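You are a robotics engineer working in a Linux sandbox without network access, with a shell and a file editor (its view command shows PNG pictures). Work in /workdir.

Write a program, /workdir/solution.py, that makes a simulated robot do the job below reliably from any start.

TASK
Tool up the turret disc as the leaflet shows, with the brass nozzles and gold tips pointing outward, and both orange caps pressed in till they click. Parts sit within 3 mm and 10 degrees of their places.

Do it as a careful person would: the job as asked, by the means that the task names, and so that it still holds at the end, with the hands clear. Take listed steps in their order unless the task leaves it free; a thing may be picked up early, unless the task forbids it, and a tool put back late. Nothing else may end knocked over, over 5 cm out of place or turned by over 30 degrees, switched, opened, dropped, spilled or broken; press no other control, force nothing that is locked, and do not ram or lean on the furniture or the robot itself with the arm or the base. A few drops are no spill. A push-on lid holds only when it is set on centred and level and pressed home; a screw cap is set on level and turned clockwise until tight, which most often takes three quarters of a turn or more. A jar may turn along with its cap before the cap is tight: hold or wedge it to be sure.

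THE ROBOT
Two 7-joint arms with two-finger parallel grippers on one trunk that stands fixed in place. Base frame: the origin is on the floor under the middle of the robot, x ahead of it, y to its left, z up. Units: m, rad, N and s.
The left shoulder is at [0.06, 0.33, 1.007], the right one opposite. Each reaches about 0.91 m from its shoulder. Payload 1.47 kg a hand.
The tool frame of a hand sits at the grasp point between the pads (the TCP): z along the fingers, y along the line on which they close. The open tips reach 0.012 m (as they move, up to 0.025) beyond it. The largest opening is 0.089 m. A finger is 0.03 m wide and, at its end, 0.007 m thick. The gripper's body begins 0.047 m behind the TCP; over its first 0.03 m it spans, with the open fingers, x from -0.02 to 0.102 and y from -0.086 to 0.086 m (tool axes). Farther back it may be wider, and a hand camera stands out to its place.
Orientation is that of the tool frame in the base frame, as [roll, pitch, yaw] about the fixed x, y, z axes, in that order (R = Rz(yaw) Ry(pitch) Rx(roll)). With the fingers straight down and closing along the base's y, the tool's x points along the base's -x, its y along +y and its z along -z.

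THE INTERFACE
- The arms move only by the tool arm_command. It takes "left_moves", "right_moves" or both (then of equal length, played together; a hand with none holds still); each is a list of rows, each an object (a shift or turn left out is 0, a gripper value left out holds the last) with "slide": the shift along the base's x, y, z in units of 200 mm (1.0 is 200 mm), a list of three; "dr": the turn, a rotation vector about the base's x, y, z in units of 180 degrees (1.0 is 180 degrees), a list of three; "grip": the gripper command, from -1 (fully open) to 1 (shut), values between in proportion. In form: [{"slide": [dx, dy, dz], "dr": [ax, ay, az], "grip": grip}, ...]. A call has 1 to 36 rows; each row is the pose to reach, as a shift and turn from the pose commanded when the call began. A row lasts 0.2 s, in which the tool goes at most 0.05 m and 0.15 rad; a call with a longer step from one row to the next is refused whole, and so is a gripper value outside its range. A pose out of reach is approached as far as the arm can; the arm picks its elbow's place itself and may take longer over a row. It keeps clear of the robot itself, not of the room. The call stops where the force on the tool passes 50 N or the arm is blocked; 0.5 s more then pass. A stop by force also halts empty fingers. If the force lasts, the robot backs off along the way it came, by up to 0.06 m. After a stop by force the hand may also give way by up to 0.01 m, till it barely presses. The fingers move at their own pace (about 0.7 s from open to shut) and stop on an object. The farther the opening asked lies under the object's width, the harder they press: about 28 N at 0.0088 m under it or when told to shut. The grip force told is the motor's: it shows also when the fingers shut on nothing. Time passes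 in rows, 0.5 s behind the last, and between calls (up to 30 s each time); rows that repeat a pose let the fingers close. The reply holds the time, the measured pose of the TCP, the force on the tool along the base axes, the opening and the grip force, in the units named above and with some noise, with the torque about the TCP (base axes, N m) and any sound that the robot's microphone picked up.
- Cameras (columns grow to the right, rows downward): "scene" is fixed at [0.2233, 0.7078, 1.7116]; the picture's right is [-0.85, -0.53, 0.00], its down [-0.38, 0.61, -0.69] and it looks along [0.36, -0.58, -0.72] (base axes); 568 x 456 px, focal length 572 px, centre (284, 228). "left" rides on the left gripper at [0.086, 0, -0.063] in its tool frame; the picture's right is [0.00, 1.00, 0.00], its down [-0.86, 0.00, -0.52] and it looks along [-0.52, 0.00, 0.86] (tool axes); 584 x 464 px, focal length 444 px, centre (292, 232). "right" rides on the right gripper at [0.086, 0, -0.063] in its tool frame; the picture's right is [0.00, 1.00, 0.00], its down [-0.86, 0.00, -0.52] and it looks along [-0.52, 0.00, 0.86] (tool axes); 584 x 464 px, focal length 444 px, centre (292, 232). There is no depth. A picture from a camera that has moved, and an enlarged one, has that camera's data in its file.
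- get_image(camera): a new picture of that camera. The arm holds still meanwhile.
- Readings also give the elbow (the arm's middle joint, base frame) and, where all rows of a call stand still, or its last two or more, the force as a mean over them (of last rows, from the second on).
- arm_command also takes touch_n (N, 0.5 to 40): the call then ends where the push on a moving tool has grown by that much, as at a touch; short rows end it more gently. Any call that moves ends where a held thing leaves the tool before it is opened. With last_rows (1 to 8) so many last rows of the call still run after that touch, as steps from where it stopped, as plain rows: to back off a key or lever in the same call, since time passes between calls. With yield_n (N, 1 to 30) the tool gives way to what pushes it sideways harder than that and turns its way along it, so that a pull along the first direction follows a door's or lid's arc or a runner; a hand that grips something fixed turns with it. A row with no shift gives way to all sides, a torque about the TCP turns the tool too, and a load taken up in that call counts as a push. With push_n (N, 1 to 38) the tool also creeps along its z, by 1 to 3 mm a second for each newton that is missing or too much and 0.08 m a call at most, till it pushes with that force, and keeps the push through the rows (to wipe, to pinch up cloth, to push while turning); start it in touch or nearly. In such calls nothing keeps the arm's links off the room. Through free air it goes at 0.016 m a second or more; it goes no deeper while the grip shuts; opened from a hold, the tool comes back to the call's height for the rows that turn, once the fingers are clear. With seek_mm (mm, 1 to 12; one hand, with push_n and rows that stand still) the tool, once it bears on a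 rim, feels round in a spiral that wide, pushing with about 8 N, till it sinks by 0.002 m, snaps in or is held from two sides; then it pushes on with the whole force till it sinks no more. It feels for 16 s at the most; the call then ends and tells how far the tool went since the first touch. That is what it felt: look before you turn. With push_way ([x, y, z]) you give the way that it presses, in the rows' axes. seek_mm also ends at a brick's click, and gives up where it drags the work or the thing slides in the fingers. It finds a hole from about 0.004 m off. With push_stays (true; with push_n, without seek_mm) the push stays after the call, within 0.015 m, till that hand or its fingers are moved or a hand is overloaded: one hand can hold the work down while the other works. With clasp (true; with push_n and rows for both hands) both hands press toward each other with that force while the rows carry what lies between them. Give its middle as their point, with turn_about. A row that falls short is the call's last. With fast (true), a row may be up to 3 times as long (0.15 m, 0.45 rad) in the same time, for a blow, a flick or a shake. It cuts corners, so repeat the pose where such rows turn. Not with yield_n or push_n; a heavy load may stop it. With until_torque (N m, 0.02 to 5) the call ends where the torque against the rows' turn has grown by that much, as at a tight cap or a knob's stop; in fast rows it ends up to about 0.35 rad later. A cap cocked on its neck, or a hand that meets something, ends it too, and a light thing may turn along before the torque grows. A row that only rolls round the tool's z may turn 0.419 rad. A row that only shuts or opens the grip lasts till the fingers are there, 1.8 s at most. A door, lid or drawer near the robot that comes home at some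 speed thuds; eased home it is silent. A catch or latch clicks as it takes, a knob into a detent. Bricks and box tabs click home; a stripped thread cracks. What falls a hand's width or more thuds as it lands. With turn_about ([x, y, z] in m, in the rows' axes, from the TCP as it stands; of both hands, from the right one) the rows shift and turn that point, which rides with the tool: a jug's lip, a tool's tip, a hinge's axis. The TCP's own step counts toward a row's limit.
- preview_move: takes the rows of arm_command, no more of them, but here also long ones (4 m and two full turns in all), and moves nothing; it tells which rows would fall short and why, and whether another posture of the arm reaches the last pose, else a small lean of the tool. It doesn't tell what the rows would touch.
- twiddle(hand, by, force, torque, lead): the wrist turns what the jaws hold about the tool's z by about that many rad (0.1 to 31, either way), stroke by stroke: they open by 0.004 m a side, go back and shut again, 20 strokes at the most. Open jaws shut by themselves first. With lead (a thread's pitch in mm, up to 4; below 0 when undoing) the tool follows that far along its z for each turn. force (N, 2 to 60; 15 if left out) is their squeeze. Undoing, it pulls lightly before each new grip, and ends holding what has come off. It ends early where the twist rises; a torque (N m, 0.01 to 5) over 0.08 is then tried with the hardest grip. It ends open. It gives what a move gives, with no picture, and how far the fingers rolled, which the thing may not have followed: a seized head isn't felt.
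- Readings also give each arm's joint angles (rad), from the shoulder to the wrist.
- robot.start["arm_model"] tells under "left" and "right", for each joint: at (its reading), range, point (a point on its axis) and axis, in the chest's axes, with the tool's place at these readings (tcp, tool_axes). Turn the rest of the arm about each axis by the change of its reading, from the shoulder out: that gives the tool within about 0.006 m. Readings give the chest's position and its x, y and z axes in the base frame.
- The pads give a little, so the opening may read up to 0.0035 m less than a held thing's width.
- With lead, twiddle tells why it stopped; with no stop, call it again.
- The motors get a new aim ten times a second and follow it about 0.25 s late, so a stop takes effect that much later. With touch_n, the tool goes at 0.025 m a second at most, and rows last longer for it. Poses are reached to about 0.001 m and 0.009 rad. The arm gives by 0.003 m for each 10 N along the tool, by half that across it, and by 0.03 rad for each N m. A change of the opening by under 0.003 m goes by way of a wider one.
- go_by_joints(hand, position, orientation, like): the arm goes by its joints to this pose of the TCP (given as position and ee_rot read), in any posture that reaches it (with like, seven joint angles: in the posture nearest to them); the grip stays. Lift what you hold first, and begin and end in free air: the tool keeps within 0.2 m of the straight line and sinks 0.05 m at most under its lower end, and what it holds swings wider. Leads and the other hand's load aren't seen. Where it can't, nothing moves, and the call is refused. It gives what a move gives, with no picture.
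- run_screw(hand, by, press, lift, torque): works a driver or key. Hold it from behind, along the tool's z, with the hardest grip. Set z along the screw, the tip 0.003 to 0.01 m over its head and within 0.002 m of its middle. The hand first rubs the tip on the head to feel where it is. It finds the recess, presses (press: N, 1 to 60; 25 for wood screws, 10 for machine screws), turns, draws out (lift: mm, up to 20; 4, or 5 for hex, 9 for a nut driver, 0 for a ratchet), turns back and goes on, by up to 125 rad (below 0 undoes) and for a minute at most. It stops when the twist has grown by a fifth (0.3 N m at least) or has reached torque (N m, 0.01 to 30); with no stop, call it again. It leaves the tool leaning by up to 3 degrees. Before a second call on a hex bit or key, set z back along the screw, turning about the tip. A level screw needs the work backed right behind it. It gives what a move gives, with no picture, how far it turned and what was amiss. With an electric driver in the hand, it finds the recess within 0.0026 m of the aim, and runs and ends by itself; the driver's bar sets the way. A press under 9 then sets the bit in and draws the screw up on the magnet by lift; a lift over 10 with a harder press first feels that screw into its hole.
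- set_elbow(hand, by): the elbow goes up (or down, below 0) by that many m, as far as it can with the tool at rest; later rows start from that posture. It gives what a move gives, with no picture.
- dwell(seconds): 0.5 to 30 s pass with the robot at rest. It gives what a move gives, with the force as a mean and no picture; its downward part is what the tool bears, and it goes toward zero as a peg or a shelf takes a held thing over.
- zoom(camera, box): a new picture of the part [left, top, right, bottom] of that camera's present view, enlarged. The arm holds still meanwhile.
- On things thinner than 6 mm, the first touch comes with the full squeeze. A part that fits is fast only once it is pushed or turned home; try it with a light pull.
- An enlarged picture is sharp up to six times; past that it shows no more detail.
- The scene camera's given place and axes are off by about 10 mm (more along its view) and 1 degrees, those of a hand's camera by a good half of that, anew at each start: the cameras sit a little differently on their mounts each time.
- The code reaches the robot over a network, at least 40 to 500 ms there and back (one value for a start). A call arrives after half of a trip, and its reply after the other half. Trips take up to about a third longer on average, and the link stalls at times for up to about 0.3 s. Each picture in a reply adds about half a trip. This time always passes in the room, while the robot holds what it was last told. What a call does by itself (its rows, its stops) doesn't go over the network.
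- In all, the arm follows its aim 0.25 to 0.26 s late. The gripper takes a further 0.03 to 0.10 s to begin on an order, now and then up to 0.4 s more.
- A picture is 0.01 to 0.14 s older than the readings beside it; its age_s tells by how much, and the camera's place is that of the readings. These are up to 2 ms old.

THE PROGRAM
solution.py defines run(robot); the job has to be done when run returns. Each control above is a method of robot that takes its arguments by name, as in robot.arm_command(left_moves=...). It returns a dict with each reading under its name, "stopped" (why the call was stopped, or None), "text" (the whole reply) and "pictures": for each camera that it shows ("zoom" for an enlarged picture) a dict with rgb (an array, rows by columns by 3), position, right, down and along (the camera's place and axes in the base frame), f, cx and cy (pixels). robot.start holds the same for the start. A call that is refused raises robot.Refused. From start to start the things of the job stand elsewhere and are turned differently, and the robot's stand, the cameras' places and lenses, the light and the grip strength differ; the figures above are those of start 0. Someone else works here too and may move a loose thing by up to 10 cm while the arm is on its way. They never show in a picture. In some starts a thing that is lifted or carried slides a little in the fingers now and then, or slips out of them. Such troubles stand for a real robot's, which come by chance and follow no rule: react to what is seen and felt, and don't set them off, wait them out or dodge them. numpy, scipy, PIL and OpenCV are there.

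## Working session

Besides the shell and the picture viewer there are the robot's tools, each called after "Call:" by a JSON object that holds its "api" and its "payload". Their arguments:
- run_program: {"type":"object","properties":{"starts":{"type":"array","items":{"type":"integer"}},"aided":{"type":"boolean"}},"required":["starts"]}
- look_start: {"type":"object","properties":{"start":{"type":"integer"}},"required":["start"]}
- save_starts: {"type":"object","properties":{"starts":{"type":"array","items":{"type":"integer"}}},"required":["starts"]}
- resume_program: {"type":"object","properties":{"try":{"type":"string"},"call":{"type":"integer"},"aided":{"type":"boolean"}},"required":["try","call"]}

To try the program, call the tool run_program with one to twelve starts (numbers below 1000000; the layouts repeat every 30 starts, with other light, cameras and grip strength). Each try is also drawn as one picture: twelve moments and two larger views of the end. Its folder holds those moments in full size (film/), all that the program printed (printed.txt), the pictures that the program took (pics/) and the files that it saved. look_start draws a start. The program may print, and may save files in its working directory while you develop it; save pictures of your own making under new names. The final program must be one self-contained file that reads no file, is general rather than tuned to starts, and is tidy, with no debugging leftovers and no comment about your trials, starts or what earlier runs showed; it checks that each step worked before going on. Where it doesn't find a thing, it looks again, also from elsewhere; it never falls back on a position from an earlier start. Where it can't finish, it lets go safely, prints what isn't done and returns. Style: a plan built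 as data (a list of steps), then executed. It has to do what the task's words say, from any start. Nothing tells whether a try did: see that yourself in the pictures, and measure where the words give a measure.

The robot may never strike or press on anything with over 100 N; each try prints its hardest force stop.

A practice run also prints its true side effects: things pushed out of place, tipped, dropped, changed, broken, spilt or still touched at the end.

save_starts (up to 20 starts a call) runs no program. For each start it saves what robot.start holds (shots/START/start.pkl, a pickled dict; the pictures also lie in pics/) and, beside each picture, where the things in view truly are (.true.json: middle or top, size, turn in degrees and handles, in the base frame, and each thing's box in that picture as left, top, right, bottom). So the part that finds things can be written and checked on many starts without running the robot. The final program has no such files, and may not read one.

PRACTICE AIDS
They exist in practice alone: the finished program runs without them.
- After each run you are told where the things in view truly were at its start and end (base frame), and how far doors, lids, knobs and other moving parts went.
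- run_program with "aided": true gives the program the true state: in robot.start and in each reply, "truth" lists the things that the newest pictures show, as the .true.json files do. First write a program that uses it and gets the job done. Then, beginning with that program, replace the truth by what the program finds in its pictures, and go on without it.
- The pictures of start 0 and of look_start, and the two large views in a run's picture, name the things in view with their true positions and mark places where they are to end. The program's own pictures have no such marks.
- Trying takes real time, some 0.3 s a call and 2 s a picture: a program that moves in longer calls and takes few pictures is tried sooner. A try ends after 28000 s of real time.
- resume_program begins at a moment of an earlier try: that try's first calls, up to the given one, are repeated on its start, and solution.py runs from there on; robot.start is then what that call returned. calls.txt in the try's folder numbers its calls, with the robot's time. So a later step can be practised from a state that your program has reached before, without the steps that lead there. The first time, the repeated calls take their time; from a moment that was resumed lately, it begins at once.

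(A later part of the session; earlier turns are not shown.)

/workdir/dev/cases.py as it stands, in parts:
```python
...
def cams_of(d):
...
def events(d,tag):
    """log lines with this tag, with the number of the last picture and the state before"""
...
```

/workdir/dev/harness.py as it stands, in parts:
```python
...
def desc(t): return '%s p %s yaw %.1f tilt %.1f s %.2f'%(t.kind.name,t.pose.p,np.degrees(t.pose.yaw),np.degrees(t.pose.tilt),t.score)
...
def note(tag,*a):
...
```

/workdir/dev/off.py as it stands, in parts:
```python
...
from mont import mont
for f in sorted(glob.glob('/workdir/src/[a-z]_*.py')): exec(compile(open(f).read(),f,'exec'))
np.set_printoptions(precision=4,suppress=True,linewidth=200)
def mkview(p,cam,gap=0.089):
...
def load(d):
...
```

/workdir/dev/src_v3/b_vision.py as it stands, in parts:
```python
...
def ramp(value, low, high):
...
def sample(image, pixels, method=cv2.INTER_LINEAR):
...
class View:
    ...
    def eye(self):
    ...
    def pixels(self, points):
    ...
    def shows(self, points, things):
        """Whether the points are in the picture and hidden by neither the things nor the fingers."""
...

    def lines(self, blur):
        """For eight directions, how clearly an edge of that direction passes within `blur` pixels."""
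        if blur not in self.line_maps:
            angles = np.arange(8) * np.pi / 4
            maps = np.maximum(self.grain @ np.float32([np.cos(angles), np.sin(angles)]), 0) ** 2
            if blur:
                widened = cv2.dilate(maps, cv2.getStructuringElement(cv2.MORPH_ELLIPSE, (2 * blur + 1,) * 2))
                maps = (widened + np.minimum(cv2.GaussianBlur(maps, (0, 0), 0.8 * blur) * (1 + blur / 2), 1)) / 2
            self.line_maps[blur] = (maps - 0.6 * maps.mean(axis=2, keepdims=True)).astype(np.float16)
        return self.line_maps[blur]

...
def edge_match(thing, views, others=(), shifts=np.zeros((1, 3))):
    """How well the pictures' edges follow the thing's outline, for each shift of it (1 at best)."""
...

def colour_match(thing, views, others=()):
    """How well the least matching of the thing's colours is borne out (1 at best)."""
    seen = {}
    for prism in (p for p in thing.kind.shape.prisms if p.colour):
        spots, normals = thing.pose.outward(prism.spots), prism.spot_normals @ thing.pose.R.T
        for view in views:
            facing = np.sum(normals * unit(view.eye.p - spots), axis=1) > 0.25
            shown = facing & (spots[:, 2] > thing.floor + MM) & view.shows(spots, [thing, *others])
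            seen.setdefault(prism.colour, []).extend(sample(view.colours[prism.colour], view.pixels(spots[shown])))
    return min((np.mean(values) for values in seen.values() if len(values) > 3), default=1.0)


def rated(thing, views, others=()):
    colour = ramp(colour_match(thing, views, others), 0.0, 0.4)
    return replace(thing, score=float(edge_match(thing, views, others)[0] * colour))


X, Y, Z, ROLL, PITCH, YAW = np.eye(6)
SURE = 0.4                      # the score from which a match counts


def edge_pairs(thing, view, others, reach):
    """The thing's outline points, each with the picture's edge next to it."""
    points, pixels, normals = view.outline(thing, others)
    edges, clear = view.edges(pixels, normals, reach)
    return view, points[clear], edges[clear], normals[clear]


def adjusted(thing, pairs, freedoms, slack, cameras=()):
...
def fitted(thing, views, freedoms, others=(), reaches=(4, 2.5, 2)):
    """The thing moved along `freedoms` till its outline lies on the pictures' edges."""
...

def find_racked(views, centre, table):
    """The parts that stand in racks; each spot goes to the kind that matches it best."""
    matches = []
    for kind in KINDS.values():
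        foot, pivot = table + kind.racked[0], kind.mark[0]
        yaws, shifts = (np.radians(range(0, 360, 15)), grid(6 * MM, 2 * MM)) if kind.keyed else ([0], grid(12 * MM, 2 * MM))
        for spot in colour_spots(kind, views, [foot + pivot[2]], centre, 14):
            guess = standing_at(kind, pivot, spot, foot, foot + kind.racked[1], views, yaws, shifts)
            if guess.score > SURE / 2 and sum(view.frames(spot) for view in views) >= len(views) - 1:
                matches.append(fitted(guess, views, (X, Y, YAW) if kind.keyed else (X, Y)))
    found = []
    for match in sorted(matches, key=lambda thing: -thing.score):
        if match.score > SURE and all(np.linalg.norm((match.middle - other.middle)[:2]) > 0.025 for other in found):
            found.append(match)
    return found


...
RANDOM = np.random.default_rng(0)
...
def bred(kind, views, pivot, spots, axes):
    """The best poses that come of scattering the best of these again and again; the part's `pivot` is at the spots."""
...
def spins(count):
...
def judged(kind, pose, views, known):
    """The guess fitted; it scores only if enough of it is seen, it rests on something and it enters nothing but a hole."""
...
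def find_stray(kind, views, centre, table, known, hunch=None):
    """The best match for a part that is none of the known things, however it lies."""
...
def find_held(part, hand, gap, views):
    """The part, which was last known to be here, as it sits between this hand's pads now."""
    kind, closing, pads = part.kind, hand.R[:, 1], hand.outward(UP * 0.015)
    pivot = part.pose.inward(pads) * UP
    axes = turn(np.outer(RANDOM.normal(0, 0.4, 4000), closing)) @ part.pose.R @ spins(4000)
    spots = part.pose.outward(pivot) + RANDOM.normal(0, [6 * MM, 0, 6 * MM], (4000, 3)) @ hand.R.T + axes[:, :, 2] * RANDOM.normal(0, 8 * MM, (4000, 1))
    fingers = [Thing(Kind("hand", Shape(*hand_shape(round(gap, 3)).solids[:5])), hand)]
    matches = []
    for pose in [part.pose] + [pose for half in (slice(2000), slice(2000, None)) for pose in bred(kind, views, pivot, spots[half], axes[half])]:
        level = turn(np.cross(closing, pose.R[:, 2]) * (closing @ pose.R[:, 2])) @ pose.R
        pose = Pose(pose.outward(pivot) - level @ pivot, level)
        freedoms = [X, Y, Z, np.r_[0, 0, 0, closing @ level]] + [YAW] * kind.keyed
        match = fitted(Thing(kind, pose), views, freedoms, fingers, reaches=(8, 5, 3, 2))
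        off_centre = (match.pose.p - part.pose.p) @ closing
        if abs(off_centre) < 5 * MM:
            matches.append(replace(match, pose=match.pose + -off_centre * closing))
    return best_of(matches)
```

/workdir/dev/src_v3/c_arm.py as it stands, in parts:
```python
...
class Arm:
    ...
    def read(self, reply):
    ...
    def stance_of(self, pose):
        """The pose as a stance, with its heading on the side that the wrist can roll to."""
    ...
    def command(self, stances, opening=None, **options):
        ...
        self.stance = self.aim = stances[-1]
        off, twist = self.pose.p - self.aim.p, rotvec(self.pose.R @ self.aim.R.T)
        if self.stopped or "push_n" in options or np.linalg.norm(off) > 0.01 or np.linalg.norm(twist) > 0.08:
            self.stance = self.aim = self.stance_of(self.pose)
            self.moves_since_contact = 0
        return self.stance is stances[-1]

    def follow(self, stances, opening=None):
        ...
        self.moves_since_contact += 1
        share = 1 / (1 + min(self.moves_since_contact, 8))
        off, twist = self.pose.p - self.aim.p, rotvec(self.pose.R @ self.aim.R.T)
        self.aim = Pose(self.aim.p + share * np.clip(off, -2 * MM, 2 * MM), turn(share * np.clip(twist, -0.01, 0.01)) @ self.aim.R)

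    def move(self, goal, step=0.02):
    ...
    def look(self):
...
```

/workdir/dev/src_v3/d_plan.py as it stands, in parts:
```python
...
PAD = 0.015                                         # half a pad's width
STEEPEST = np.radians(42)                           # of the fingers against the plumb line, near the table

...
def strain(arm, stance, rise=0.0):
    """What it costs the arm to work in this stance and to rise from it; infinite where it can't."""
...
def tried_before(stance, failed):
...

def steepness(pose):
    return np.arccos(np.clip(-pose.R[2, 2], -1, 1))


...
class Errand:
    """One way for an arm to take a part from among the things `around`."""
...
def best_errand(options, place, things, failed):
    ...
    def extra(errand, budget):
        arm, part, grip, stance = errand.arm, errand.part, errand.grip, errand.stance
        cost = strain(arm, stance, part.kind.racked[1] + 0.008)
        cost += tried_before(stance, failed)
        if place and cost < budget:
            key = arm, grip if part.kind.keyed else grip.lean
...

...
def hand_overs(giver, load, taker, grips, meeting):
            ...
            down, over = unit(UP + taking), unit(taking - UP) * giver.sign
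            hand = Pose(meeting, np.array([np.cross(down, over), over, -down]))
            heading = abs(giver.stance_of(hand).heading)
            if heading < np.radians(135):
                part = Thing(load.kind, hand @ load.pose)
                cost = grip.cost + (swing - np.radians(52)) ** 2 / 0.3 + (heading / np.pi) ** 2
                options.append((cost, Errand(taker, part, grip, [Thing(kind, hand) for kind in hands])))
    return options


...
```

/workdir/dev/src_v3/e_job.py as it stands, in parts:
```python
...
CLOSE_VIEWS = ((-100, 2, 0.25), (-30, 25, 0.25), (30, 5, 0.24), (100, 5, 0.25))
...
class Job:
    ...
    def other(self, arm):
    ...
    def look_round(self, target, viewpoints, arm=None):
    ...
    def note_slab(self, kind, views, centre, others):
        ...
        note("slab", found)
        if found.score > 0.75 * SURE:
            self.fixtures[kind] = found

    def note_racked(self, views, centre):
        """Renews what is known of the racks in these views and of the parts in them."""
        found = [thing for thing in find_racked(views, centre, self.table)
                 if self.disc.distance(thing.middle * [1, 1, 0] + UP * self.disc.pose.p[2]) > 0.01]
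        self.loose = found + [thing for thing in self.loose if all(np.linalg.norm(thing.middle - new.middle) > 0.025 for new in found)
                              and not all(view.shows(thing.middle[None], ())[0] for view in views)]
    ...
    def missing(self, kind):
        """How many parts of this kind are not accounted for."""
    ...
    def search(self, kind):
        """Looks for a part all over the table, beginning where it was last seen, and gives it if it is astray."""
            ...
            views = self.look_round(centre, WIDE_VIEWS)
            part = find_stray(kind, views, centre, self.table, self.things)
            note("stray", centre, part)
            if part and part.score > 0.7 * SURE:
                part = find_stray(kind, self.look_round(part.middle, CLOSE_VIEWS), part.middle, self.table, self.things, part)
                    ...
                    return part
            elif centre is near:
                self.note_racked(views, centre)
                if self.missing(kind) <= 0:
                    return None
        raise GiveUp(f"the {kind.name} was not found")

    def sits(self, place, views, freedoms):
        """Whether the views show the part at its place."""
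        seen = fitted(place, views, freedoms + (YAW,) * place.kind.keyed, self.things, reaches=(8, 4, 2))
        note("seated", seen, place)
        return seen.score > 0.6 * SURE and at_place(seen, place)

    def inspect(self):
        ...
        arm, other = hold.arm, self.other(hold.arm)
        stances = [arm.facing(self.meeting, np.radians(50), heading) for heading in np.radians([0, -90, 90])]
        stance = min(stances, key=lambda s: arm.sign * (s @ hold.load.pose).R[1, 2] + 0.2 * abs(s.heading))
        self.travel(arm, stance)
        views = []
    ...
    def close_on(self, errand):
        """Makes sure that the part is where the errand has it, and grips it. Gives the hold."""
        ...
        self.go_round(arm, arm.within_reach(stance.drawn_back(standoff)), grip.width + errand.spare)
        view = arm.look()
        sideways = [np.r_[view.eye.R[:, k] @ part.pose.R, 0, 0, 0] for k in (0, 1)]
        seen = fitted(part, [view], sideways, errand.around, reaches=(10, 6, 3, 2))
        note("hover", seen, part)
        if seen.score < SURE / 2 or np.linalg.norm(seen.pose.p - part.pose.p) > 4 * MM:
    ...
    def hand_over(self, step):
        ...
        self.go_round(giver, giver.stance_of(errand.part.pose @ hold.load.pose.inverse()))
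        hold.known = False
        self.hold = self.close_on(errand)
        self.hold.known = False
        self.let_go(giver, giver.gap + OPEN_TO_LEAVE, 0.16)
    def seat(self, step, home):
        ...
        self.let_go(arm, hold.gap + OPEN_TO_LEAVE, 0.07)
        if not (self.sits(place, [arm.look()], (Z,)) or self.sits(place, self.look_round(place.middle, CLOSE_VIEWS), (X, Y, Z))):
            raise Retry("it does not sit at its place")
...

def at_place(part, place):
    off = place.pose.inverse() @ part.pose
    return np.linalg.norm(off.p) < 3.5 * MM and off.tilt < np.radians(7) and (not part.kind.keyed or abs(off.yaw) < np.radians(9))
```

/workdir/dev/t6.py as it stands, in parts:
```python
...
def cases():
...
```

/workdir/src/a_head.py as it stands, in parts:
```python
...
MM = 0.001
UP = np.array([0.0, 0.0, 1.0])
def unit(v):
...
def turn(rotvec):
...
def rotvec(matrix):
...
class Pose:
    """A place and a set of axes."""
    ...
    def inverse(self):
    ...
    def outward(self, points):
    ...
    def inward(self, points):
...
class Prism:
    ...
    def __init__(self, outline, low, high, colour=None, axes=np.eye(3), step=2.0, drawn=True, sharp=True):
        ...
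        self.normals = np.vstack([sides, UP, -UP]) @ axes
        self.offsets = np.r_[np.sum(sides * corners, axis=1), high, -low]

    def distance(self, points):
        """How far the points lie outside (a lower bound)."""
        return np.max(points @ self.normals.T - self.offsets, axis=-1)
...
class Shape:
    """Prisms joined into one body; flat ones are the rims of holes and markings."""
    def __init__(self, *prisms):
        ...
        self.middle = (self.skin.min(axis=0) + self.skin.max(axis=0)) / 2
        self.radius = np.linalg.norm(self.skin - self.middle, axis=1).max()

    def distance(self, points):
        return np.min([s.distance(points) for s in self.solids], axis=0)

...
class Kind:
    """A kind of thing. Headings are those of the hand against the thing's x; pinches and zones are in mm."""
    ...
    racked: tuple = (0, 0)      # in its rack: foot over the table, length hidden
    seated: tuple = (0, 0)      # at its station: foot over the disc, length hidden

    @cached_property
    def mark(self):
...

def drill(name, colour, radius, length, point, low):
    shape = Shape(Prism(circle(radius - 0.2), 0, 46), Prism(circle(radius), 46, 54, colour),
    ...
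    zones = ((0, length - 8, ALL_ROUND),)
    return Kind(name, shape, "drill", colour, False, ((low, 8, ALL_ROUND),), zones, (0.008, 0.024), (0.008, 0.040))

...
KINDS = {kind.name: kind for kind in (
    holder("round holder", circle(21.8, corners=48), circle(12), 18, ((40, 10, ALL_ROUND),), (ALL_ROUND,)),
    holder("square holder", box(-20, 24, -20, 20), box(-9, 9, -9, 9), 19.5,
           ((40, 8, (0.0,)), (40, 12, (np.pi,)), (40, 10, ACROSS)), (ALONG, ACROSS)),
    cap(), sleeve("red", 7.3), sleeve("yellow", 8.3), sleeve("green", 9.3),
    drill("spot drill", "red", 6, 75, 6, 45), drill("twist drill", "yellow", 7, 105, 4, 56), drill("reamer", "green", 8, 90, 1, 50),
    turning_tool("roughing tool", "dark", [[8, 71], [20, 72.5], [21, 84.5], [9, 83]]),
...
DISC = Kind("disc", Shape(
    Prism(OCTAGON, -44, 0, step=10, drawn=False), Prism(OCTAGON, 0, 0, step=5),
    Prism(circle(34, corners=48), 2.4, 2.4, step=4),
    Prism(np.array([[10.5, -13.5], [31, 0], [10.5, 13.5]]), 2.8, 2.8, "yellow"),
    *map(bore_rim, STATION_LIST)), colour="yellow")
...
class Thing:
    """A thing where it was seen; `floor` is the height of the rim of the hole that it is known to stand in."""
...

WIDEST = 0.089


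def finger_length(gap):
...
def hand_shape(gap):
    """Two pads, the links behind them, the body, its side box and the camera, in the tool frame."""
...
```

```bash
cd /workdir; python - <<'E'
def edit(f,*pairs):
    p='/workdir/src/'+f; s=open(p).read()
    for a,b in pairs:
        assert s.count(a)==1,(f,a,s.count(a))
        s=s.replace(a,b)
    open(p,'w').write(s)
edit('a_head.py',
('''        self.offsets = np.r_[np.sum(sides * corners, axis=1), high, -low]
''','''        self.offsets = np.r_[np.sum(sides * corners, axis=1), high, -low]
        self.volume = np.cross(corners, ends)[:, 2].sum() / 2 * (high - low)
        self.centre = (middle + UP * (low + high) / 2) @ axes
'''),
('''        self.radius = np.linalg.norm(self.skin - self.middle, axis=1).max()
''','''        self.radius = np.linalg.norm(self.skin - self.middle, axis=1).max()
        self.volume = sum(p.volume for p in self.solids)
        self.centre = sum(p.centre * p.volume for p in self.solids) / self.volume
'''),
('''    seated: tuple = (0, 0)      # at its station: foot over the disc, length hidden
''','''    seated: tuple = (0, 0)      # at its station: foot over the disc, length hidden
    twisted: bool = False       # whether its top is told from its foot by spiral flutes
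'''),
('''def drill(name, colour, radius, length, point, low):''','''def drill(name, colour, radius, length, point, low, twisted=False):'''),
('''zones, (0.008, 0.024), (0.008, 0.040))''','''zones, (0.008, 0.024), (0.008, 0.040), twisted)'''),
('''drill("twist drill", "yellow", 7, 105, 4, 56), drill("reamer"''','''drill("twist drill", "yellow", 7, 105, 4, 56, twisted=True),
    drill("reamer"'''),
('''WIDEST = 0.089
''','''WIDEST = 0.089
PINCH = UP * 0.015              # about where the pads bear on a part, in the tool frame
'''))
edit('b_vision.py',
('''def colour_match(thing, views, others=()):
    """How well the least matching of the thing's colours is borne out (1 at best)."""
    seen = {}
    for prism in (p for p in thing.kind.shape.prisms if p.colour):
        spots, normals = thing.pose.outward(prism.spots), prism.spot_normals @ thing.pose.R.T
        for view in views:
            facing = np.sum(normals * unit(view.eye.p - spots), axis=1) > 0.25
            shown = facing & (spots[:, 2] > thing.floor + MM) & view.shows(spots, [thing, *others])
            seen.setdefault(prism.colour, []).extend(sample(view.colours[prism.colour], view.pixels(spots[shown])))
    return min((np.mean(values) for values in seen.values() if len(values) > 3), default=1.0)


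def rated(thing, views, others=()):
    colour = ramp(colour_match(thing, views, others), 0.0, 0.4)
    return replace(thing, score=float(edge_match(thing, views, others)[0] * colour))
''','''def colour_match(thing, views, others=()):
    """How well the least matching of the thing's colours is borne out (1 at best)."""
    seen = {}
    for prism, view in product(thing.kind.shape.prisms, views):
        if prism.colour:
            spots = view.surface(thing, prism, others)
            seen.setdefault(prism.colour, []).extend(sample(view.colours[prism.colour], view.pixels(spots)))
    return min((np.mean(values) for values in seen.values() if len(values) > 3), default=1.0)


def spiral_match(drill, views, others=()):
    """How much more the edges slant on a drill's flutes than on its shank; below 0 if it is the other way round."""
    shank, _, flutes, _ = drill.kind.shape.prisms
    evidence = []
    for (prism, sign), view in product(((flutes, 1), (shank, -1)), views):
        spots = view.surface(drill, prism, others)
        x, y = unit(view.pixels(spots + MM * drill.pose.R[:, 2]) - view.pixels(spots)).T
        slant = np.sum(sample(view.grain, view.pixels(spots)) * np.column_stack([2 * x * y, y * y - x * x]), axis=1)
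        evidence.extend(sign * (slant - 0.06))
    return np.sum(evidence) / max(len(evidence), 40)


def rated(thing, views, others=()):
    score = edge_match(thing, views, others)[0] * ramp(colour_match(thing, views, others), 0.0, 0.4)
    if thing.kind.twisted:
        score *= ramp(spiral_match(thing, views, others), -0.12, 0)
    return replace(thing, score=float(score))
'''),
('''    def lines(self, blur):''','''    def surface(self, thing, prism, others):
        """Those spots on one prism of the thing that are in plain view."""
        spots, normals = thing.pose.outward(prism.spots), prism.spot_normals @ thing.pose.R.T
        facing = np.sum(normals * unit(self.eye.p - spots), axis=1) > 0.25
        return spots[facing & (spots[:, 2] > thing.floor + MM) & self.shows(spots, [thing, *others])]

    def lines(self, blur):'''),
('''        if match.score > SURE and all(np.linalg.norm((match.middle - other.middle)[:2]) > 0.025 for other in found):
            found.append(match)''','''        if match.score > SURE and all(np.linalg.norm((match.middle - other.middle)[:2]) > 0.025 for other in found):
            if at_place(fitted(match, views, np.eye(6)), match, 5 * MM):
                found.append(match)'''),
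('''def find_racked(views, centre, table):''','''def at_place(part, place, tolerance=3.5 * MM):
    off = place.pose.inverse() @ part.pose
    turned = part.kind.keyed and abs(off.yaw) > np.radians(9)
    return np.linalg.norm(part.middle - place.middle) < tolerance and off.tilt < np.radians(8) and not turned


def find_racked(views, centre, table):'''),
('''    kind, closing, pads = part.kind, hand.R[:, 1], hand.outward(UP * 0.015)
    pivot = part.pose.inward(pads) * UP
    axes = turn(np.outer(RANDOM.normal(0, 0.4, 4000), closing)) @ part.pose.R @ spins(4000)
    spots = part.pose.outward(pivot) + RANDOM.normal(0, [6 * MM, 0, 6 * MM], (4000, 3)) @ hand.R.T + axes[:, :, 2] * RANDOM.normal(0, 8 * MM, (4000, 1))
    fingers = [Thing(Kind("hand", Shape(*hand_shape(round(gap, 3)).solids[:5])), hand)]
    matches = []
    for pose in [part.pose] + [pose for half in (slice(2000), slice(2000, None)) for pose in bred(kind, views, pivot, spots[half], axes[half])]:
''','''    kind, closing = part.kind, hand.R[:, 1]
    pivot = part.pose.inward(hand.outward(PINCH)) * UP
    guesses, matches = [part.pose], []
    for swivel in np.radians([0, 0, -60, 60, -120, 120]):
        axes = turn(np.outer(RANDOM.normal(swivel, 0.4, 2000), closing)) @ part.pose.R @ spins(2000)
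        slides = RANDOM.normal(0, [6 * MM, 0, 6 * MM], (2000, 3)) @ hand.R.T + axes[:, :, 2] * RANDOM.normal(0, 8 * MM, (2000, 1))
        guesses += bred(kind, views, pivot, part.pose.outward(pivot) + slides, axes)[:3]
    fingers = [Thing(Kind("hand", Shape(*hand_shape(round(gap, 3)).solids[:5])), hand)]
    for pose in guesses:
'''),
('''        if abs(off_centre) < 5 * MM:''','''        if abs(off_centre) < 5 * MM and match.distance(hand.outward(PINCH)) < 0.02:'''))
edit('c_arm.py',
('''np.linalg.norm(off) > 0.01 or''','''np.linalg.norm(off) > 0.016 or'''),
('''        share = 1 / (1 + min(self.moves_since_contact, 8))
        off, twist = self.pose.p - self.aim.p, rotvec(self.pose.R @ self.aim.R.T)
        self.aim = Pose(self.aim.p + share * np.clip(off, -2 * MM, 2 * MM), turn(share * np.clip(twist, -0.01, 0.01)) @ self.aim.R)
''','''        off, twist = self.pose.p - self.aim.p, rotvec(self.pose.R @ self.aim.R.T)
        share = 1 if np.linalg.norm(off) > 3.5 * MM else 1 / (1 + min(self.moves_since_contact, 8))
        self.aim = Pose(self.aim.p + share * off, turn(share * np.clip(twist, -0.01, 0.01)) @ self.aim.R)
'''))
edit('d_plan.py',
('''def steepness(pose):''','''def sag(part, hand):
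    """What it costs to hold the part so that its weight tries to swivel it between the pads."""
    shape = part.kind.shape
    lever = part.pose.R @ (shape.centre - part.pose.inward(hand.outward(PINCH)) * UP)
    return (STEEL * shape.volume * (np.cross(lever, UP) @ hand.R[:, 1]) / FIRM_TORQUE) ** 2


def steepness(pose):'''),
('''STEEPEST = np.radians(42)''','''STEEL = 77e3                                        # N in a cubic metre
FIRM_TORQUE = 0.1                                   # N m that the pads can be trusted with
STEEPEST = np.radians(42)'''),
('''        cost = strain(arm, stance, part.kind.racked[1] + 0.008)
        cost += tried_before(stance, failed)
''','''        cost = strain(arm, stance, part.kind.racked[1] + 0.008) + sag(part, stance) + tried_before(stance, failed)
'''),
('''            hand = Pose(meeting, np.array([np.cross(down, over), over, -down]))
            heading = abs(giver.stance_of(hand).heading)
            if heading < np.radians(135):
                part = Thing(load.kind, hand @ load.pose)
                cost = grip.cost + (swing - np.radians(52)) ** 2 / 0.3 + (heading / np.pi) ** 2
                options.append((cost, Errand(taker, part, grip, [Thing(kind, hand) for kind in hands])))
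''','''            for pitch in np.radians([0, -20, 20, -40, 40]):
                hand = Pose(meeting, turn([0, pitch, 0]) @ np.array([np.cross(down, over), over, -down]))
                askew, heading = abs(hand.R[0, 2]), abs(giver.stance_of(hand).heading)
                if askew < 0.2 and heading < np.radians(135):
                    part = Thing(load.kind, hand @ load.pose)
                    cost = grip.cost + (swing - np.radians(52)) ** 2 / 0.3 + (heading / np.pi) ** 2 + 2 * askew + 4 * sag(part, hand)
                    options.append((cost, Errand(taker, part, grip, [Thing(kind, hand) for kind in hands])))
'''))
edit('e_job.py',
('''        if found.score > 0.75 * SURE:
            self.fixtures''','''        if found.score > (1.5 if kind in self.fixtures else 0.75) * SURE:
            self.fixtures'''),
('''            part = find_stray(kind, views, centre, self.table, self.things)
            note("stray", centre, part)
''','''            if centre is near:
                self.note_racked(views, centre)
                if self.missing(kind) <= 0:
                    return None
            part = find_stray(kind, views, centre, self.table, self.things)
            note("stray", centre, part)
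'''),
('''            elif centre is near:
                self.note_racked(views, centre)
                if self.missing(kind) <= 0:
                    return None
''',''),
('''    def sits(self, place, views, freedoms):
        """Whether the views show the part at its place."""
        seen = fitted(place, views, freedoms + (YAW,) * place.kind.keyed, self.things, reaches=(8, 4, 2))
        note("seated", seen, place)
        return seen.score > 0.6 * SURE and at_place(seen, place)
''','''    def sits(self, place, views):
        """Whether these views, or else closer ones, show the part at its place."""
        others = [thing for thing in self.things if thing is not place]
        for closer in (False, True):
            views = self.look_round(place.middle, CLOSE_VIEWS) if closer else views
            freedoms = ([X, Y, Z] if len(views) > 1 else views[0].sideways(place)) + [YAW] * place.kind.keyed
            seen = fitted(place, views, freedoms, others)
            note("seated", seen, place)
            if seen.score > 0.75 * SURE and at_place(seen, place):
                return True
        return False
'''),
('''        if not (self.sits(place, [arm.look()], (Z,)) or self.sits(place, self.look_round(place.middle, CLOSE_VIEWS), (X, Y, Z))):''','''        if not self.sits(place, [arm.look()]):'''),
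('''        stances = [arm.facing(self.meeting, np.radians(50), heading) for heading in np.radians([0, -90, 90])]
        stance = min(stances, key=lambda s: arm.sign * (s @ hold.load.pose).R[1, 2] + 0.2 * abs(s.heading))
''','''
        def cost(stance):
            part = Thing(hold.load.kind, stance @ hold.load.pose)
            return arm.sign * part.pose.R[1, 2] + 0.2 * abs(stance.heading) + 2 * sag(part, stance)

        stance = min((arm.facing(self.meeting, np.radians(50), heading) for heading in np.radians([0, -45, 45, -90, 90])), key=cost)
'''),
('''        view = arm.look()
        sideways = [np.r_[view.eye.R[:, k] @ part.pose.R, 0, 0, 0] for k in (0, 1)]
        seen = fitted(part, [view], sideways, errand.around, reaches=(10, 6, 3, 2))
''','''        views = [arm.look()] + ([self.hold.arm.look()] if self.hold else [])
        seen = fitted(part, views, views[0].sideways(part), errand.around, reaches=(10, 6, 3, 2))
'''),
('''        hold.known = False
        self.hold = self.close_on(errand)
''','''        hold.known, hold.doubts = False, hold.doubts + 1
        self.hold = self.close_on(errand)
'''),
('''

def at_place(part, place):
    off = place.pose.inverse() @ part.pose
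    return np.linalg.norm(off.p) < 3.5 * MM and off.tilt < np.radians(7) and (not part.kind.keyed or abs(off.yaw) < np.radians(9))
''',''))
edit('b_vision.py',
('''    def surface(self, thing, prism, others):''','''    def sideways(self, thing):
        """The two shifts of the thing that this view alone can measure."""
        return [np.r_[axis @ thing.pose.R, 0, 0, 0] for axis in self.eye.R.T[:2]]

    def surface(self, thing, prism, others):'''))
E
grep -n '"hand"' src/*.py; cat dev/t7.py dev/t8.py; ls runs/015_start1 runs/013_start2 runs/016_start1
```

```text
src/b_vision.py:427:    fingers = [Thing(Kind("hand", Shape(*hand_shape(round(gap, 3)).solids[:5])), hand)]
src/d_plan.py:174:    hands = [Kind("hand", hand_shape(round(giver.gap + more, 3))) for more in (0, OPEN_TO_LEAVE)]
exec(open('dev/off.py').read())
class FakeRobot:
    start=pickle.load(open('shots/0/start.pkl','rb')); Refused=KeyError
def mkjob():
    job=Job(FakeRobot); job.disc=Thing(DISC,upright([0.66,0,0.796],np.pi),0.786); job.loose=true_things()
    for k,c in zip([TABLE,BASE_PLATE,*RACKS],[(0.66,0),(0.66,0),(0.64,0.32),(0.8,0.32),(0.67,-0.32)]): job.fixtures[k]=Thing(k,upright([*c,0.74]))
    return job
def show(e): return '%s head %.0f lean %.0f glean %.0f spare %.0f gcost %.2f w %.1f'%(e.arm.side,np.degrees(e.stance.heading),np.degrees(steepness(e.stance)),np.degrees(e.grip.lean),e.spare*1e3,e.grip.cost,e.grip.width*1e3)
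if __name__=='__main__':
    job=mkjob()
    for step in make_plan():
        t0=time.time(); place=job.place_of(step)
        e=best_errand([o for p in job.loose if p.kind is step.kind for o in pick_ups(job.arms,p,seating_grips(step.kind),job.things)],place,job.things,[])
        t1=time.time(); job.loose.remove(e.part); c,h=seating(e.arm,e.grip.pose.inverse(),e.grip.width,place,job.things)
        both=[min(seating(a,g.pose.inverse(),g.width,place,job.things)[0] for g in seating_grips(step.kind)[:144 if step.kind.keyed else 4]) for a in job.arms]
        print(step,show(e),'| put head %.0f cost %.2f stretch %.3f'%(np.degrees(h.heading),c,e.arm.stretch(h)),np.round(both,1),'%.1fs'%(t1-t0)); job.mounted[step]=place
    for k in list(KINDS.values())[::2]: t0=time.time(); print(k.name,len(spare_grips(k)),'%.1fs'%(time.time()-t0),k.mark)
exec(open('dev/t7.py').read().split("if __name__")[0])
import multiprocessing as mp
def chain(job,part,step):
    place=job.place_of(step); t0=time.time(); out=''
    for grips,goal in((seating_grips,place),(spare_grips,None)):
        e=best_errand(pick_ups(job.arms,part,grips(step.kind),job.things),goal,job.things,[])
        if e: break
    if not e: return 'NO GRIP %.0fs'%(time.time()-t0)
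    out='%s l%.0f g%.0f sp%.0f c%.1f room %.1f'%(e.arm.side[0],np.degrees(steepness(e.stance)),np.degrees(e.grip.lean),e.spare*1e3,e.grip.cost,1e3*gaps(hand_shape(round(e.grip.width+e.spare,3)),e.stance,e.around).min())
    for _ in range(3):
        load=Thing(step.kind,e.grip.pose.inverse()); giver=e.arm; giver.gap=e.grip.width
        if seating(giver,load.pose,giver.gap,place,job.things)[1]: return out+' SEAT %.0fs'%(time.time()-t0)
        for grips,goal in((seating_grips,place),(spare_grips,None)):
            e=best_errand(hand_overs(giver,load,job.other(giver),grips(step.kind),job.meeting),goal,job.things,[])
            if e: break
        if not e: return out+' NO HANDOVER'
        out+=' > sw%.0f h%.0f/%.0f g%.0f c%.1f room %.1f'%(np.degrees(steepness(e.stance)),np.degrees(giver.stance_of(e.around[0].pose).heading),np.degrees(e.stance.heading),np.degrees(e.grip.lean),e.grip.cost,1e3*gaps(hand_shape(round(e.grip.width,3)),e.stance,e.around).min())
    return out+' ENDLESS'
def one(r):
    c,F,ok=r
    if not ok: return ''
    s=pickle.load(open(c[0]+'/states.pkl','rb'))[c[1]]; kind=KINDS[s['kind']]; job=mkjob()
    job.loose=[Thing(KINDS[n],Pose(p,R),f) for n,p,R,f in s['things'] if n in KINDS]
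    part=Thing(kind,Pose(*F[0][:2])); step=[x for x in make_plan() if x.kind is kind]; step=step[c[1]%len(step)]
    job.loose=[t for t in job.loose if np.linalg.norm(t.pose.p-job.place_of(step).pose.p)>0.005]
    return '%s %d %s@%d (%.2f %.2f %.2f) t%.0f: '%(c[0][14:],c[1],kind.name[:8],step.station,*part.middle,np.degrees(part.pose.tilt))+chain(job,part,step)
if __name__=='__main__':
    with mp.Pool(2) as P:
        for t in P.imap(one,pickle.load(open('dev/fallen.pkl','rb'))): t and print(t,flush=True)
runs/013_start2:
calls.txt
film
film.png
log.txt
pics
pics.pkl
printed.txt
solution.py

runs/015_start1:
calls.txt
cams.pkl
film
film.png
log.txt
pics
pics.pkl
printed.txt
solution.py

runs/016_start1:
calls.txt
cams.pkl
film
film.png
log.txt
pics
pics.pkl
printed.txt
solution.py
states.pkl
```

```bash
cd /workdir; cat > dev/r1.py <<'E'
exec(open('/workdir/dev/cases.py').read())
def truth_err(t,views):
    m=t.pose.outward(t.kind.shape.middle-[0,0,0.0035*(t.kind.stage=='holder')])
    T=sorted([x for v in views for x in (v.truth or []) if t.kind.name in x['name']],key=lambda x:np.linalg.norm(np.array(x['centre'])-m))
    return 'err %.1f tilt %.0f/%.0f yaw %.0f/%.0f'%(np.linalg.norm(np.array(T[0]['centre'])-m)*1e3,np.degrees(t.pose.tilt),T[0]['tilt'],np.degrees(t.pose.yaw),T[0]['yaw']) if T else 'none'
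def racked(d):
    L=load(d); cams=cams_of(d); out=[d[-14:]]
    for l,last,s,known in events(d,'slab '):
        if ('block' in l or 'holder' in l) and last<30:
            V=[mkview(p,cams[p['side']]) for p in L[last-3:last+1]]; t0=time.time()
            F=find_racked(V,np.array([0.69,-0.32 if 'block' in l else 0.32,0.78]),0.74)
            out+=[len(F),'min %.2f'%min(t.score for t in F),'%.0fs'%(time.time()-t0)]
    return out
def held(a):
    d,n=a; L=load(d); cams=cams_of(d); l,last,s,known=list(events(d,'held'))[n]
    V=[mkview(p,cams[p['side']]) for p in L[last-3:last+1]]; kind=KINDS[s['step'].split(' at ')[0]]; t0=time.time()
    h=s['hold']; hand=V[-1].hand; t=find_held(Thing(kind,hand@Pose(h[1],h[2])),hand,L[last]['gap'],V)
    return d[-6:],n,kind.name,'old',re.search(r's (-?[\d.]+)',l)[1],'new %.2f'%t.score,truth_err(t,V),'%.0fs'%(time.time()-t0)
def stray(a):
    d,n=a; L=load(d); cams=cams_of(d); l,last,s,known=list(events(d,'stray'))[n]
    V=[mkview(p,cams[p['side']]) for p in L[last-3:last+1]]; kind=KINDS[s['step'].split(' at ')[0]]; t0=time.time()
    centre=np.array(re.search(r'\[(.*?)\]',l)[1].split(),float)*MM
    F=[t for t in find_racked(V,centre,0.74) if all(np.linalg.norm(t.middle-k.middle)>0.01 for k in known)]
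    out=[d[-6:],n,kind.name,'new racked:',[(desc(t),truth_err(t,V)) for t in F]]
    if kind.stage=='drill':
        t=find_stray(kind,V,centre,0.74,known); out+=['%.2f'%t.score,truth_err(t,V)]
        V=[mkview(p,cams[p['side']]) for p in L[last+1:last+5]]
        t=find_stray(kind,V,t.middle,0.74,known,t); out+=['close %.2f'%t.score,truth_err(t,V),'flip %.2f'%judged(kind,t.pose@Pose([0,0,0.1],turn([np.pi,0,0])),V,known).score]
    return out
if __name__=='__main__':
    D=sorted(glob.glob('/workdir/runs/020_*'))
    with mp.Pool(2) as P:
        if 'r' in sys.argv[1]:
            for r in P.imap(racked,D): print(*r,flush=True)
        if 's' in sys.argv[1]:
            A=[]
            for d in D:
                E=[e[0] for e in events(d,'stray')]
                A+=[(d,n) for n in range(len(E)-1) if E[n+1].startswith('stray close') and float(re.search(r' s ([\d.]+)',E[n+1])[1])>0.36]
            for r in P.imap(stray,A): print(*r,flush=True)
        if 'h' in sys.argv[1]:
            for r in P.imap(held,[(D[0],n) for n in (0,1,3,9,10,11)]+[(D[1],n) for n in (0,2,3,8,9,11,15,17)]+[(D[2],n) for n in (2,3,4,5,6,13,14)]): print(*r,flush=True)
E
export OMP_NUM_THREADS=1; time python dev/r1.py rs
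```

```text
uns/020_start1 9 min 0.58 10s 8 min 0.70 6s 7 min 0.74 6s
uns/020_start3 9 min 0.59 10s 8 min 0.68 5s 1 min 0.73 1s
uns/020_start5 9 min 0.60 11s 8 min 0.68 7s
start1 3 round holder new racked: []
start1 5 square holder new racked: []
start1 7 round holder new racked: [('round holder p [0.6823 0.3192 0.748 ] yaw -1.8 tilt 0.0 s 0.72', 'err 0.9 tilt 0/0 yaw -2/-3')]
start1 9 square holder new racked: []
start1 11 cap new racked: []
start1 28 yellow sleeve new racked: [('red sleeve p [ 0.6568 -0.1009  0.75  ] yaw 0.0 tilt 0.0 s 0.41', 'err 2186.6 tilt 0/180 yaw 0/160')]
start1 30 green sleeve new racked: []
start1 32 twist drill new racked: [] 0.61 err 0.9 tilt 90/90 yaw -19/161 close 0.61 err 1.0 tilt 90/90 yaw -20/161 flip 0.17
start1 49 chamfering tool new racked: []
start3 16 square holder new racked: []
start3 36 cap new racked: []
start3 38 yellow sleeve new racked: []
start3 40 spot drill new racked: [] 0.51 err 0.6 tilt 89/90 yaw 146/-27 close 0.58 err 1.1 tilt 90/90 yaw 152/-27 flip 0.28
start3 42 reamer new racked: [] 0.71 err 0.6 tilt 0/0 yaw 24/-69 close 0.69 err 1.5 tilt 0/0 yaw 138/-69 flip 0.00
start5 0 round holder new racked: [('round holder p [0.5979 0.2388 0.748 ] yaw 90.0 tilt 0.0 s 0.72', 'err 0.3 tilt 0/0 yaw 90/90')]
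start5 2 round holder new racked: []
start5 4 round holder new racked: []
start5 6 cap new racked: []
start5 8 red sleeve new racked: [('red sleeve p [ 0.577  -0.1258  0.75  ] yaw 0.0 tilt 0.0 s 0.77', 'err 2.0 tilt 0/0 yaw 0/-78')]
start5 10 yellow sleeve new racked: []
start5 12 green sleeve new racked: []
start5 14 spot drill new racked: [('yellow sleeve p [0.7433 0.1055 0.75  ] yaw 0.0 tilt 0.0 s 0.44', 'err 74.7 tilt 0/0 yaw 0/-35')] 0.52 err 1.3 tilt 91/90 yaw 67/-113 close 0.60 err 1.0 tilt 88/90 yaw -121/-113 flip 0.28
start5 31 twist drill new racked: [('twist drill p [ 0.7535 -0.3204  0.748 ] yaw 0.0 tilt 0.0 s 0.75', 'err 0.8 tilt 0/0 yaw 0/-84')] 0.75 err 0.7 tilt 0/0 yaw 27/-84 close 0.74 err 0.9 tilt 0/0 yaw 27/-84 flip 0.63
real	3m13.719s
user	5m45.295s
sys	0m4.807s
```

```bash
cd /workdir; cat > dev/ed.py <<'E'
def edit(f,*pairs):
    p='/workdir/src/'+f; s=open(p).read()
    for a,b in pairs:
        assert s.count(a)==1,(f,a,s.count(a))
        s=s.replace(a,b)
    open(p,'w').write(s)
E
python - <<'E'
exec(open('/workdir/dev/ed.py').read())
edit('b_vision.py',
('''    def surface(self, thing, prism, others):
        """Those spots on one prism of the thing that are in plain view."""
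        spots, normals = thing.pose.outward(prism.spots), prism.spot_normals @ thing.pose.R.T
''','''    def surface(self, thing, prism, others, among=slice(None)):
        """Those spots on one prism of the thing that are in plain view."""
        spots, normals = thing.pose.outward(prism.spots[among]), prism.spot_normals[among] @ thing.pose.R.T
'''),
('''        spots = view.surface(drill, prism, others)
''','''        spots = view.surface(drill, prism, others, among=prism.spot_normals[:, 2] == 0)
'''),
('max(len(evidence), 40)','max(len(evidence), 20)'),
('''def find_racked(views, centre, table):
    """The parts that stand in racks; each spot goes to the kind that matches it best."""''','''def find_racked(views, centre, table, known):
    """The parts that stand in racks, besides the known things; each spot goes to the kind that matches it best."""'''),
('[foot + pivot[2]], centre, 14):','[foot + pivot[2]], centre, 14, known):'),
('''        if match.score > SURE and all(np''','''        if match.score > 1.2 * SURE and all(np'''))
edit('e_job.py',
('''        found = [thing for thing in find_racked(views, centre, self.table)
                 if self.disc.distance(thing.middle * [1, 1, 0] + UP * self.disc.pose.p[2]) > 0.01]
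''','''        found = find_racked(views, centre, self.table, [self.disc, *self.mounted.values()])
'''))
p='/workdir/dev/r1.py'; s=open(p).read()
s=s.replace("0.78]),0.74)","0.78]),0.74,known[:1])").replace("find_racked(V,centre,0.74)","find_racked(V,centre,0.74,[k for k in known if k.kind is DISC or (k.kind.stage and np.linalg.norm(k.pose.p[:2]-[0.66,0])<0.1)])")
open(p,'w').write(s)
E
export OMP_NUM_THREADS=1; time python dev/r1.py rsh | grep -v 'racked: \[\]$'
```

```text
uns/020_start1 9 min 0.58 11s 8 min 0.70 7s 7 min 0.74 7s
uns/020_start3 9 min 0.59 13s 8 min 0.68 7s 1 min 0.73 1s
uns/020_start5 9 min 0.60 12s 8 min 0.68 8s
start1 7 round holder new racked: [('round holder p [0.6823 0.3192 0.748 ] yaw -1.8 tilt 0.0 s 0.72', 'err 0.9 tilt 0/0 yaw -2/-3')]
start1 32 twist drill new racked: [] 0.61 err 0.9 tilt 90/90 yaw -19/161 close 0.61 err 1.0 tilt 90/90 yaw -20/161 flip 0.17
start3 40 spot drill new racked: [] 0.51 err 0.6 tilt 89/90 yaw 146/-27 close 0.58 err 1.1 tilt 90/90 yaw 152/-27 flip 0.28
start3 42 reamer new racked: [] 0.71 err 0.6 tilt 0/0 yaw 24/-69 close 0.69 err 1.5 tilt 0/0 yaw 138/-69 flip 0.00
start5 0 round holder new racked: [('round holder p [0.5979 0.2388 0.748 ] yaw 90.0 tilt 0.0 s 0.72', 'err 0.3 tilt 0/0 yaw 90/90')]
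start5 8 red sleeve new racked: [('red sleeve p [ 0.577  -0.1258  0.75  ] yaw 0.0 tilt 0.0 s 0.77', 'err 2.0 tilt 0/0 yaw 0/-78')]
start5 14 spot drill new racked: [] 0.52 err 1.4 tilt 91/90 yaw -113/-113 close 0.60 err 1.0 tilt 88/90 yaw -116/-113 flip 0.28
start5 31 twist drill new racked: [('twist drill p [ 0.7535 -0.3204  0.748 ] yaw 0.0 tilt 0.0 s 0.75', 'err 0.8 tilt 0/0 yaw 0/-84')] 0.75 err 0.8 tilt 0/0 yaw -133/-84 close 0.74 err 0.9 tilt 0/0 yaw -173/-84 flip 0.22
start1 0 round holder old 0.65 new 0.65 err 0.7 tilt 129/129 yaw 166/167 6s
start1 1 round holder old 0.56 new 0.56 err 0.9 tilt 51/52 yaw -104/-104 6s
start1 3 square holder old 0.72 new 0.72 err 0.9 tilt 40/40 yaw -103/-103 7s
start1 9 twist drill old 0.65 new 0.60 err 1.1 tilt 72/73 yaw -144/-174 6s
start1 10 twist drill old 0.66 new 0.63 err 0.9 tilt 73/73 yaw -7/-175 7s
start1 11 twist drill old 0.66 new 0.63 err 0.8 tilt 74/74 yaw 8/-175 7s
start3 0 square holder old 0.67 new 0.67 err 0.9 tilt 130/130 yaw -29/-29 9s
start3 2 square holder old 0.64 new 0.64 err 0.9 tilt 172/171 yaw -130/-129 10s
start3 3 square holder old 0.63 new 0.63 err 2.1 tilt 153/154 yaw 49/48 9s
start3 8 square holder old 0.66 new 0.66 err 1.8 tilt 174/175 yaw -130/-129 10s
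start3 9 square holder old 0.45 new 0.56 err 1.0 tilt 160/161 yaw 50/50 10s
start3 11 square holder old 0.41 new 0.56 err 2.2 tilt 164/164 yaw 50/50 9s
start3 15 yellow sleeve old 0.62 new 0.62 err 0.7 tilt 53/53 yaw 59/144 6s
start3 17 spot drill old 0.73 new 0.70 err 0.6 tilt 25/25 yaw -7/5 7s
start5 2 round holder old 0.10 new 0.66 err 1.1 tilt 166/167 yaw 48/0 8s
start5 3 round holder old 0.07 new 0.65 err 2.2 tilt 169/167 yaw 7/0 8s
start5 4 round holder old 0.06 new 0.66 err 1.4 tilt 167/167 yaw 6/0 9s
start5 5 round holder old 0.66 new 0.66 err 1.1 tilt 130/129 yaw 68/68 9s
start5 6 round holder old 0.69 new 0.69 err 1.2 tilt 130/130 yaw 71/73 8s
start5 13 twist drill old 0.51 new 0.59 err 1.1 tilt 52/52 yaw -80/-83 9s
start5 14 twist drill old 0.51 new 0.60 err 1.0 tilt 52/52 yaw -14/-83 7s
real	4m41.593s
user	8m34.532s
sys	0m7.992s
```

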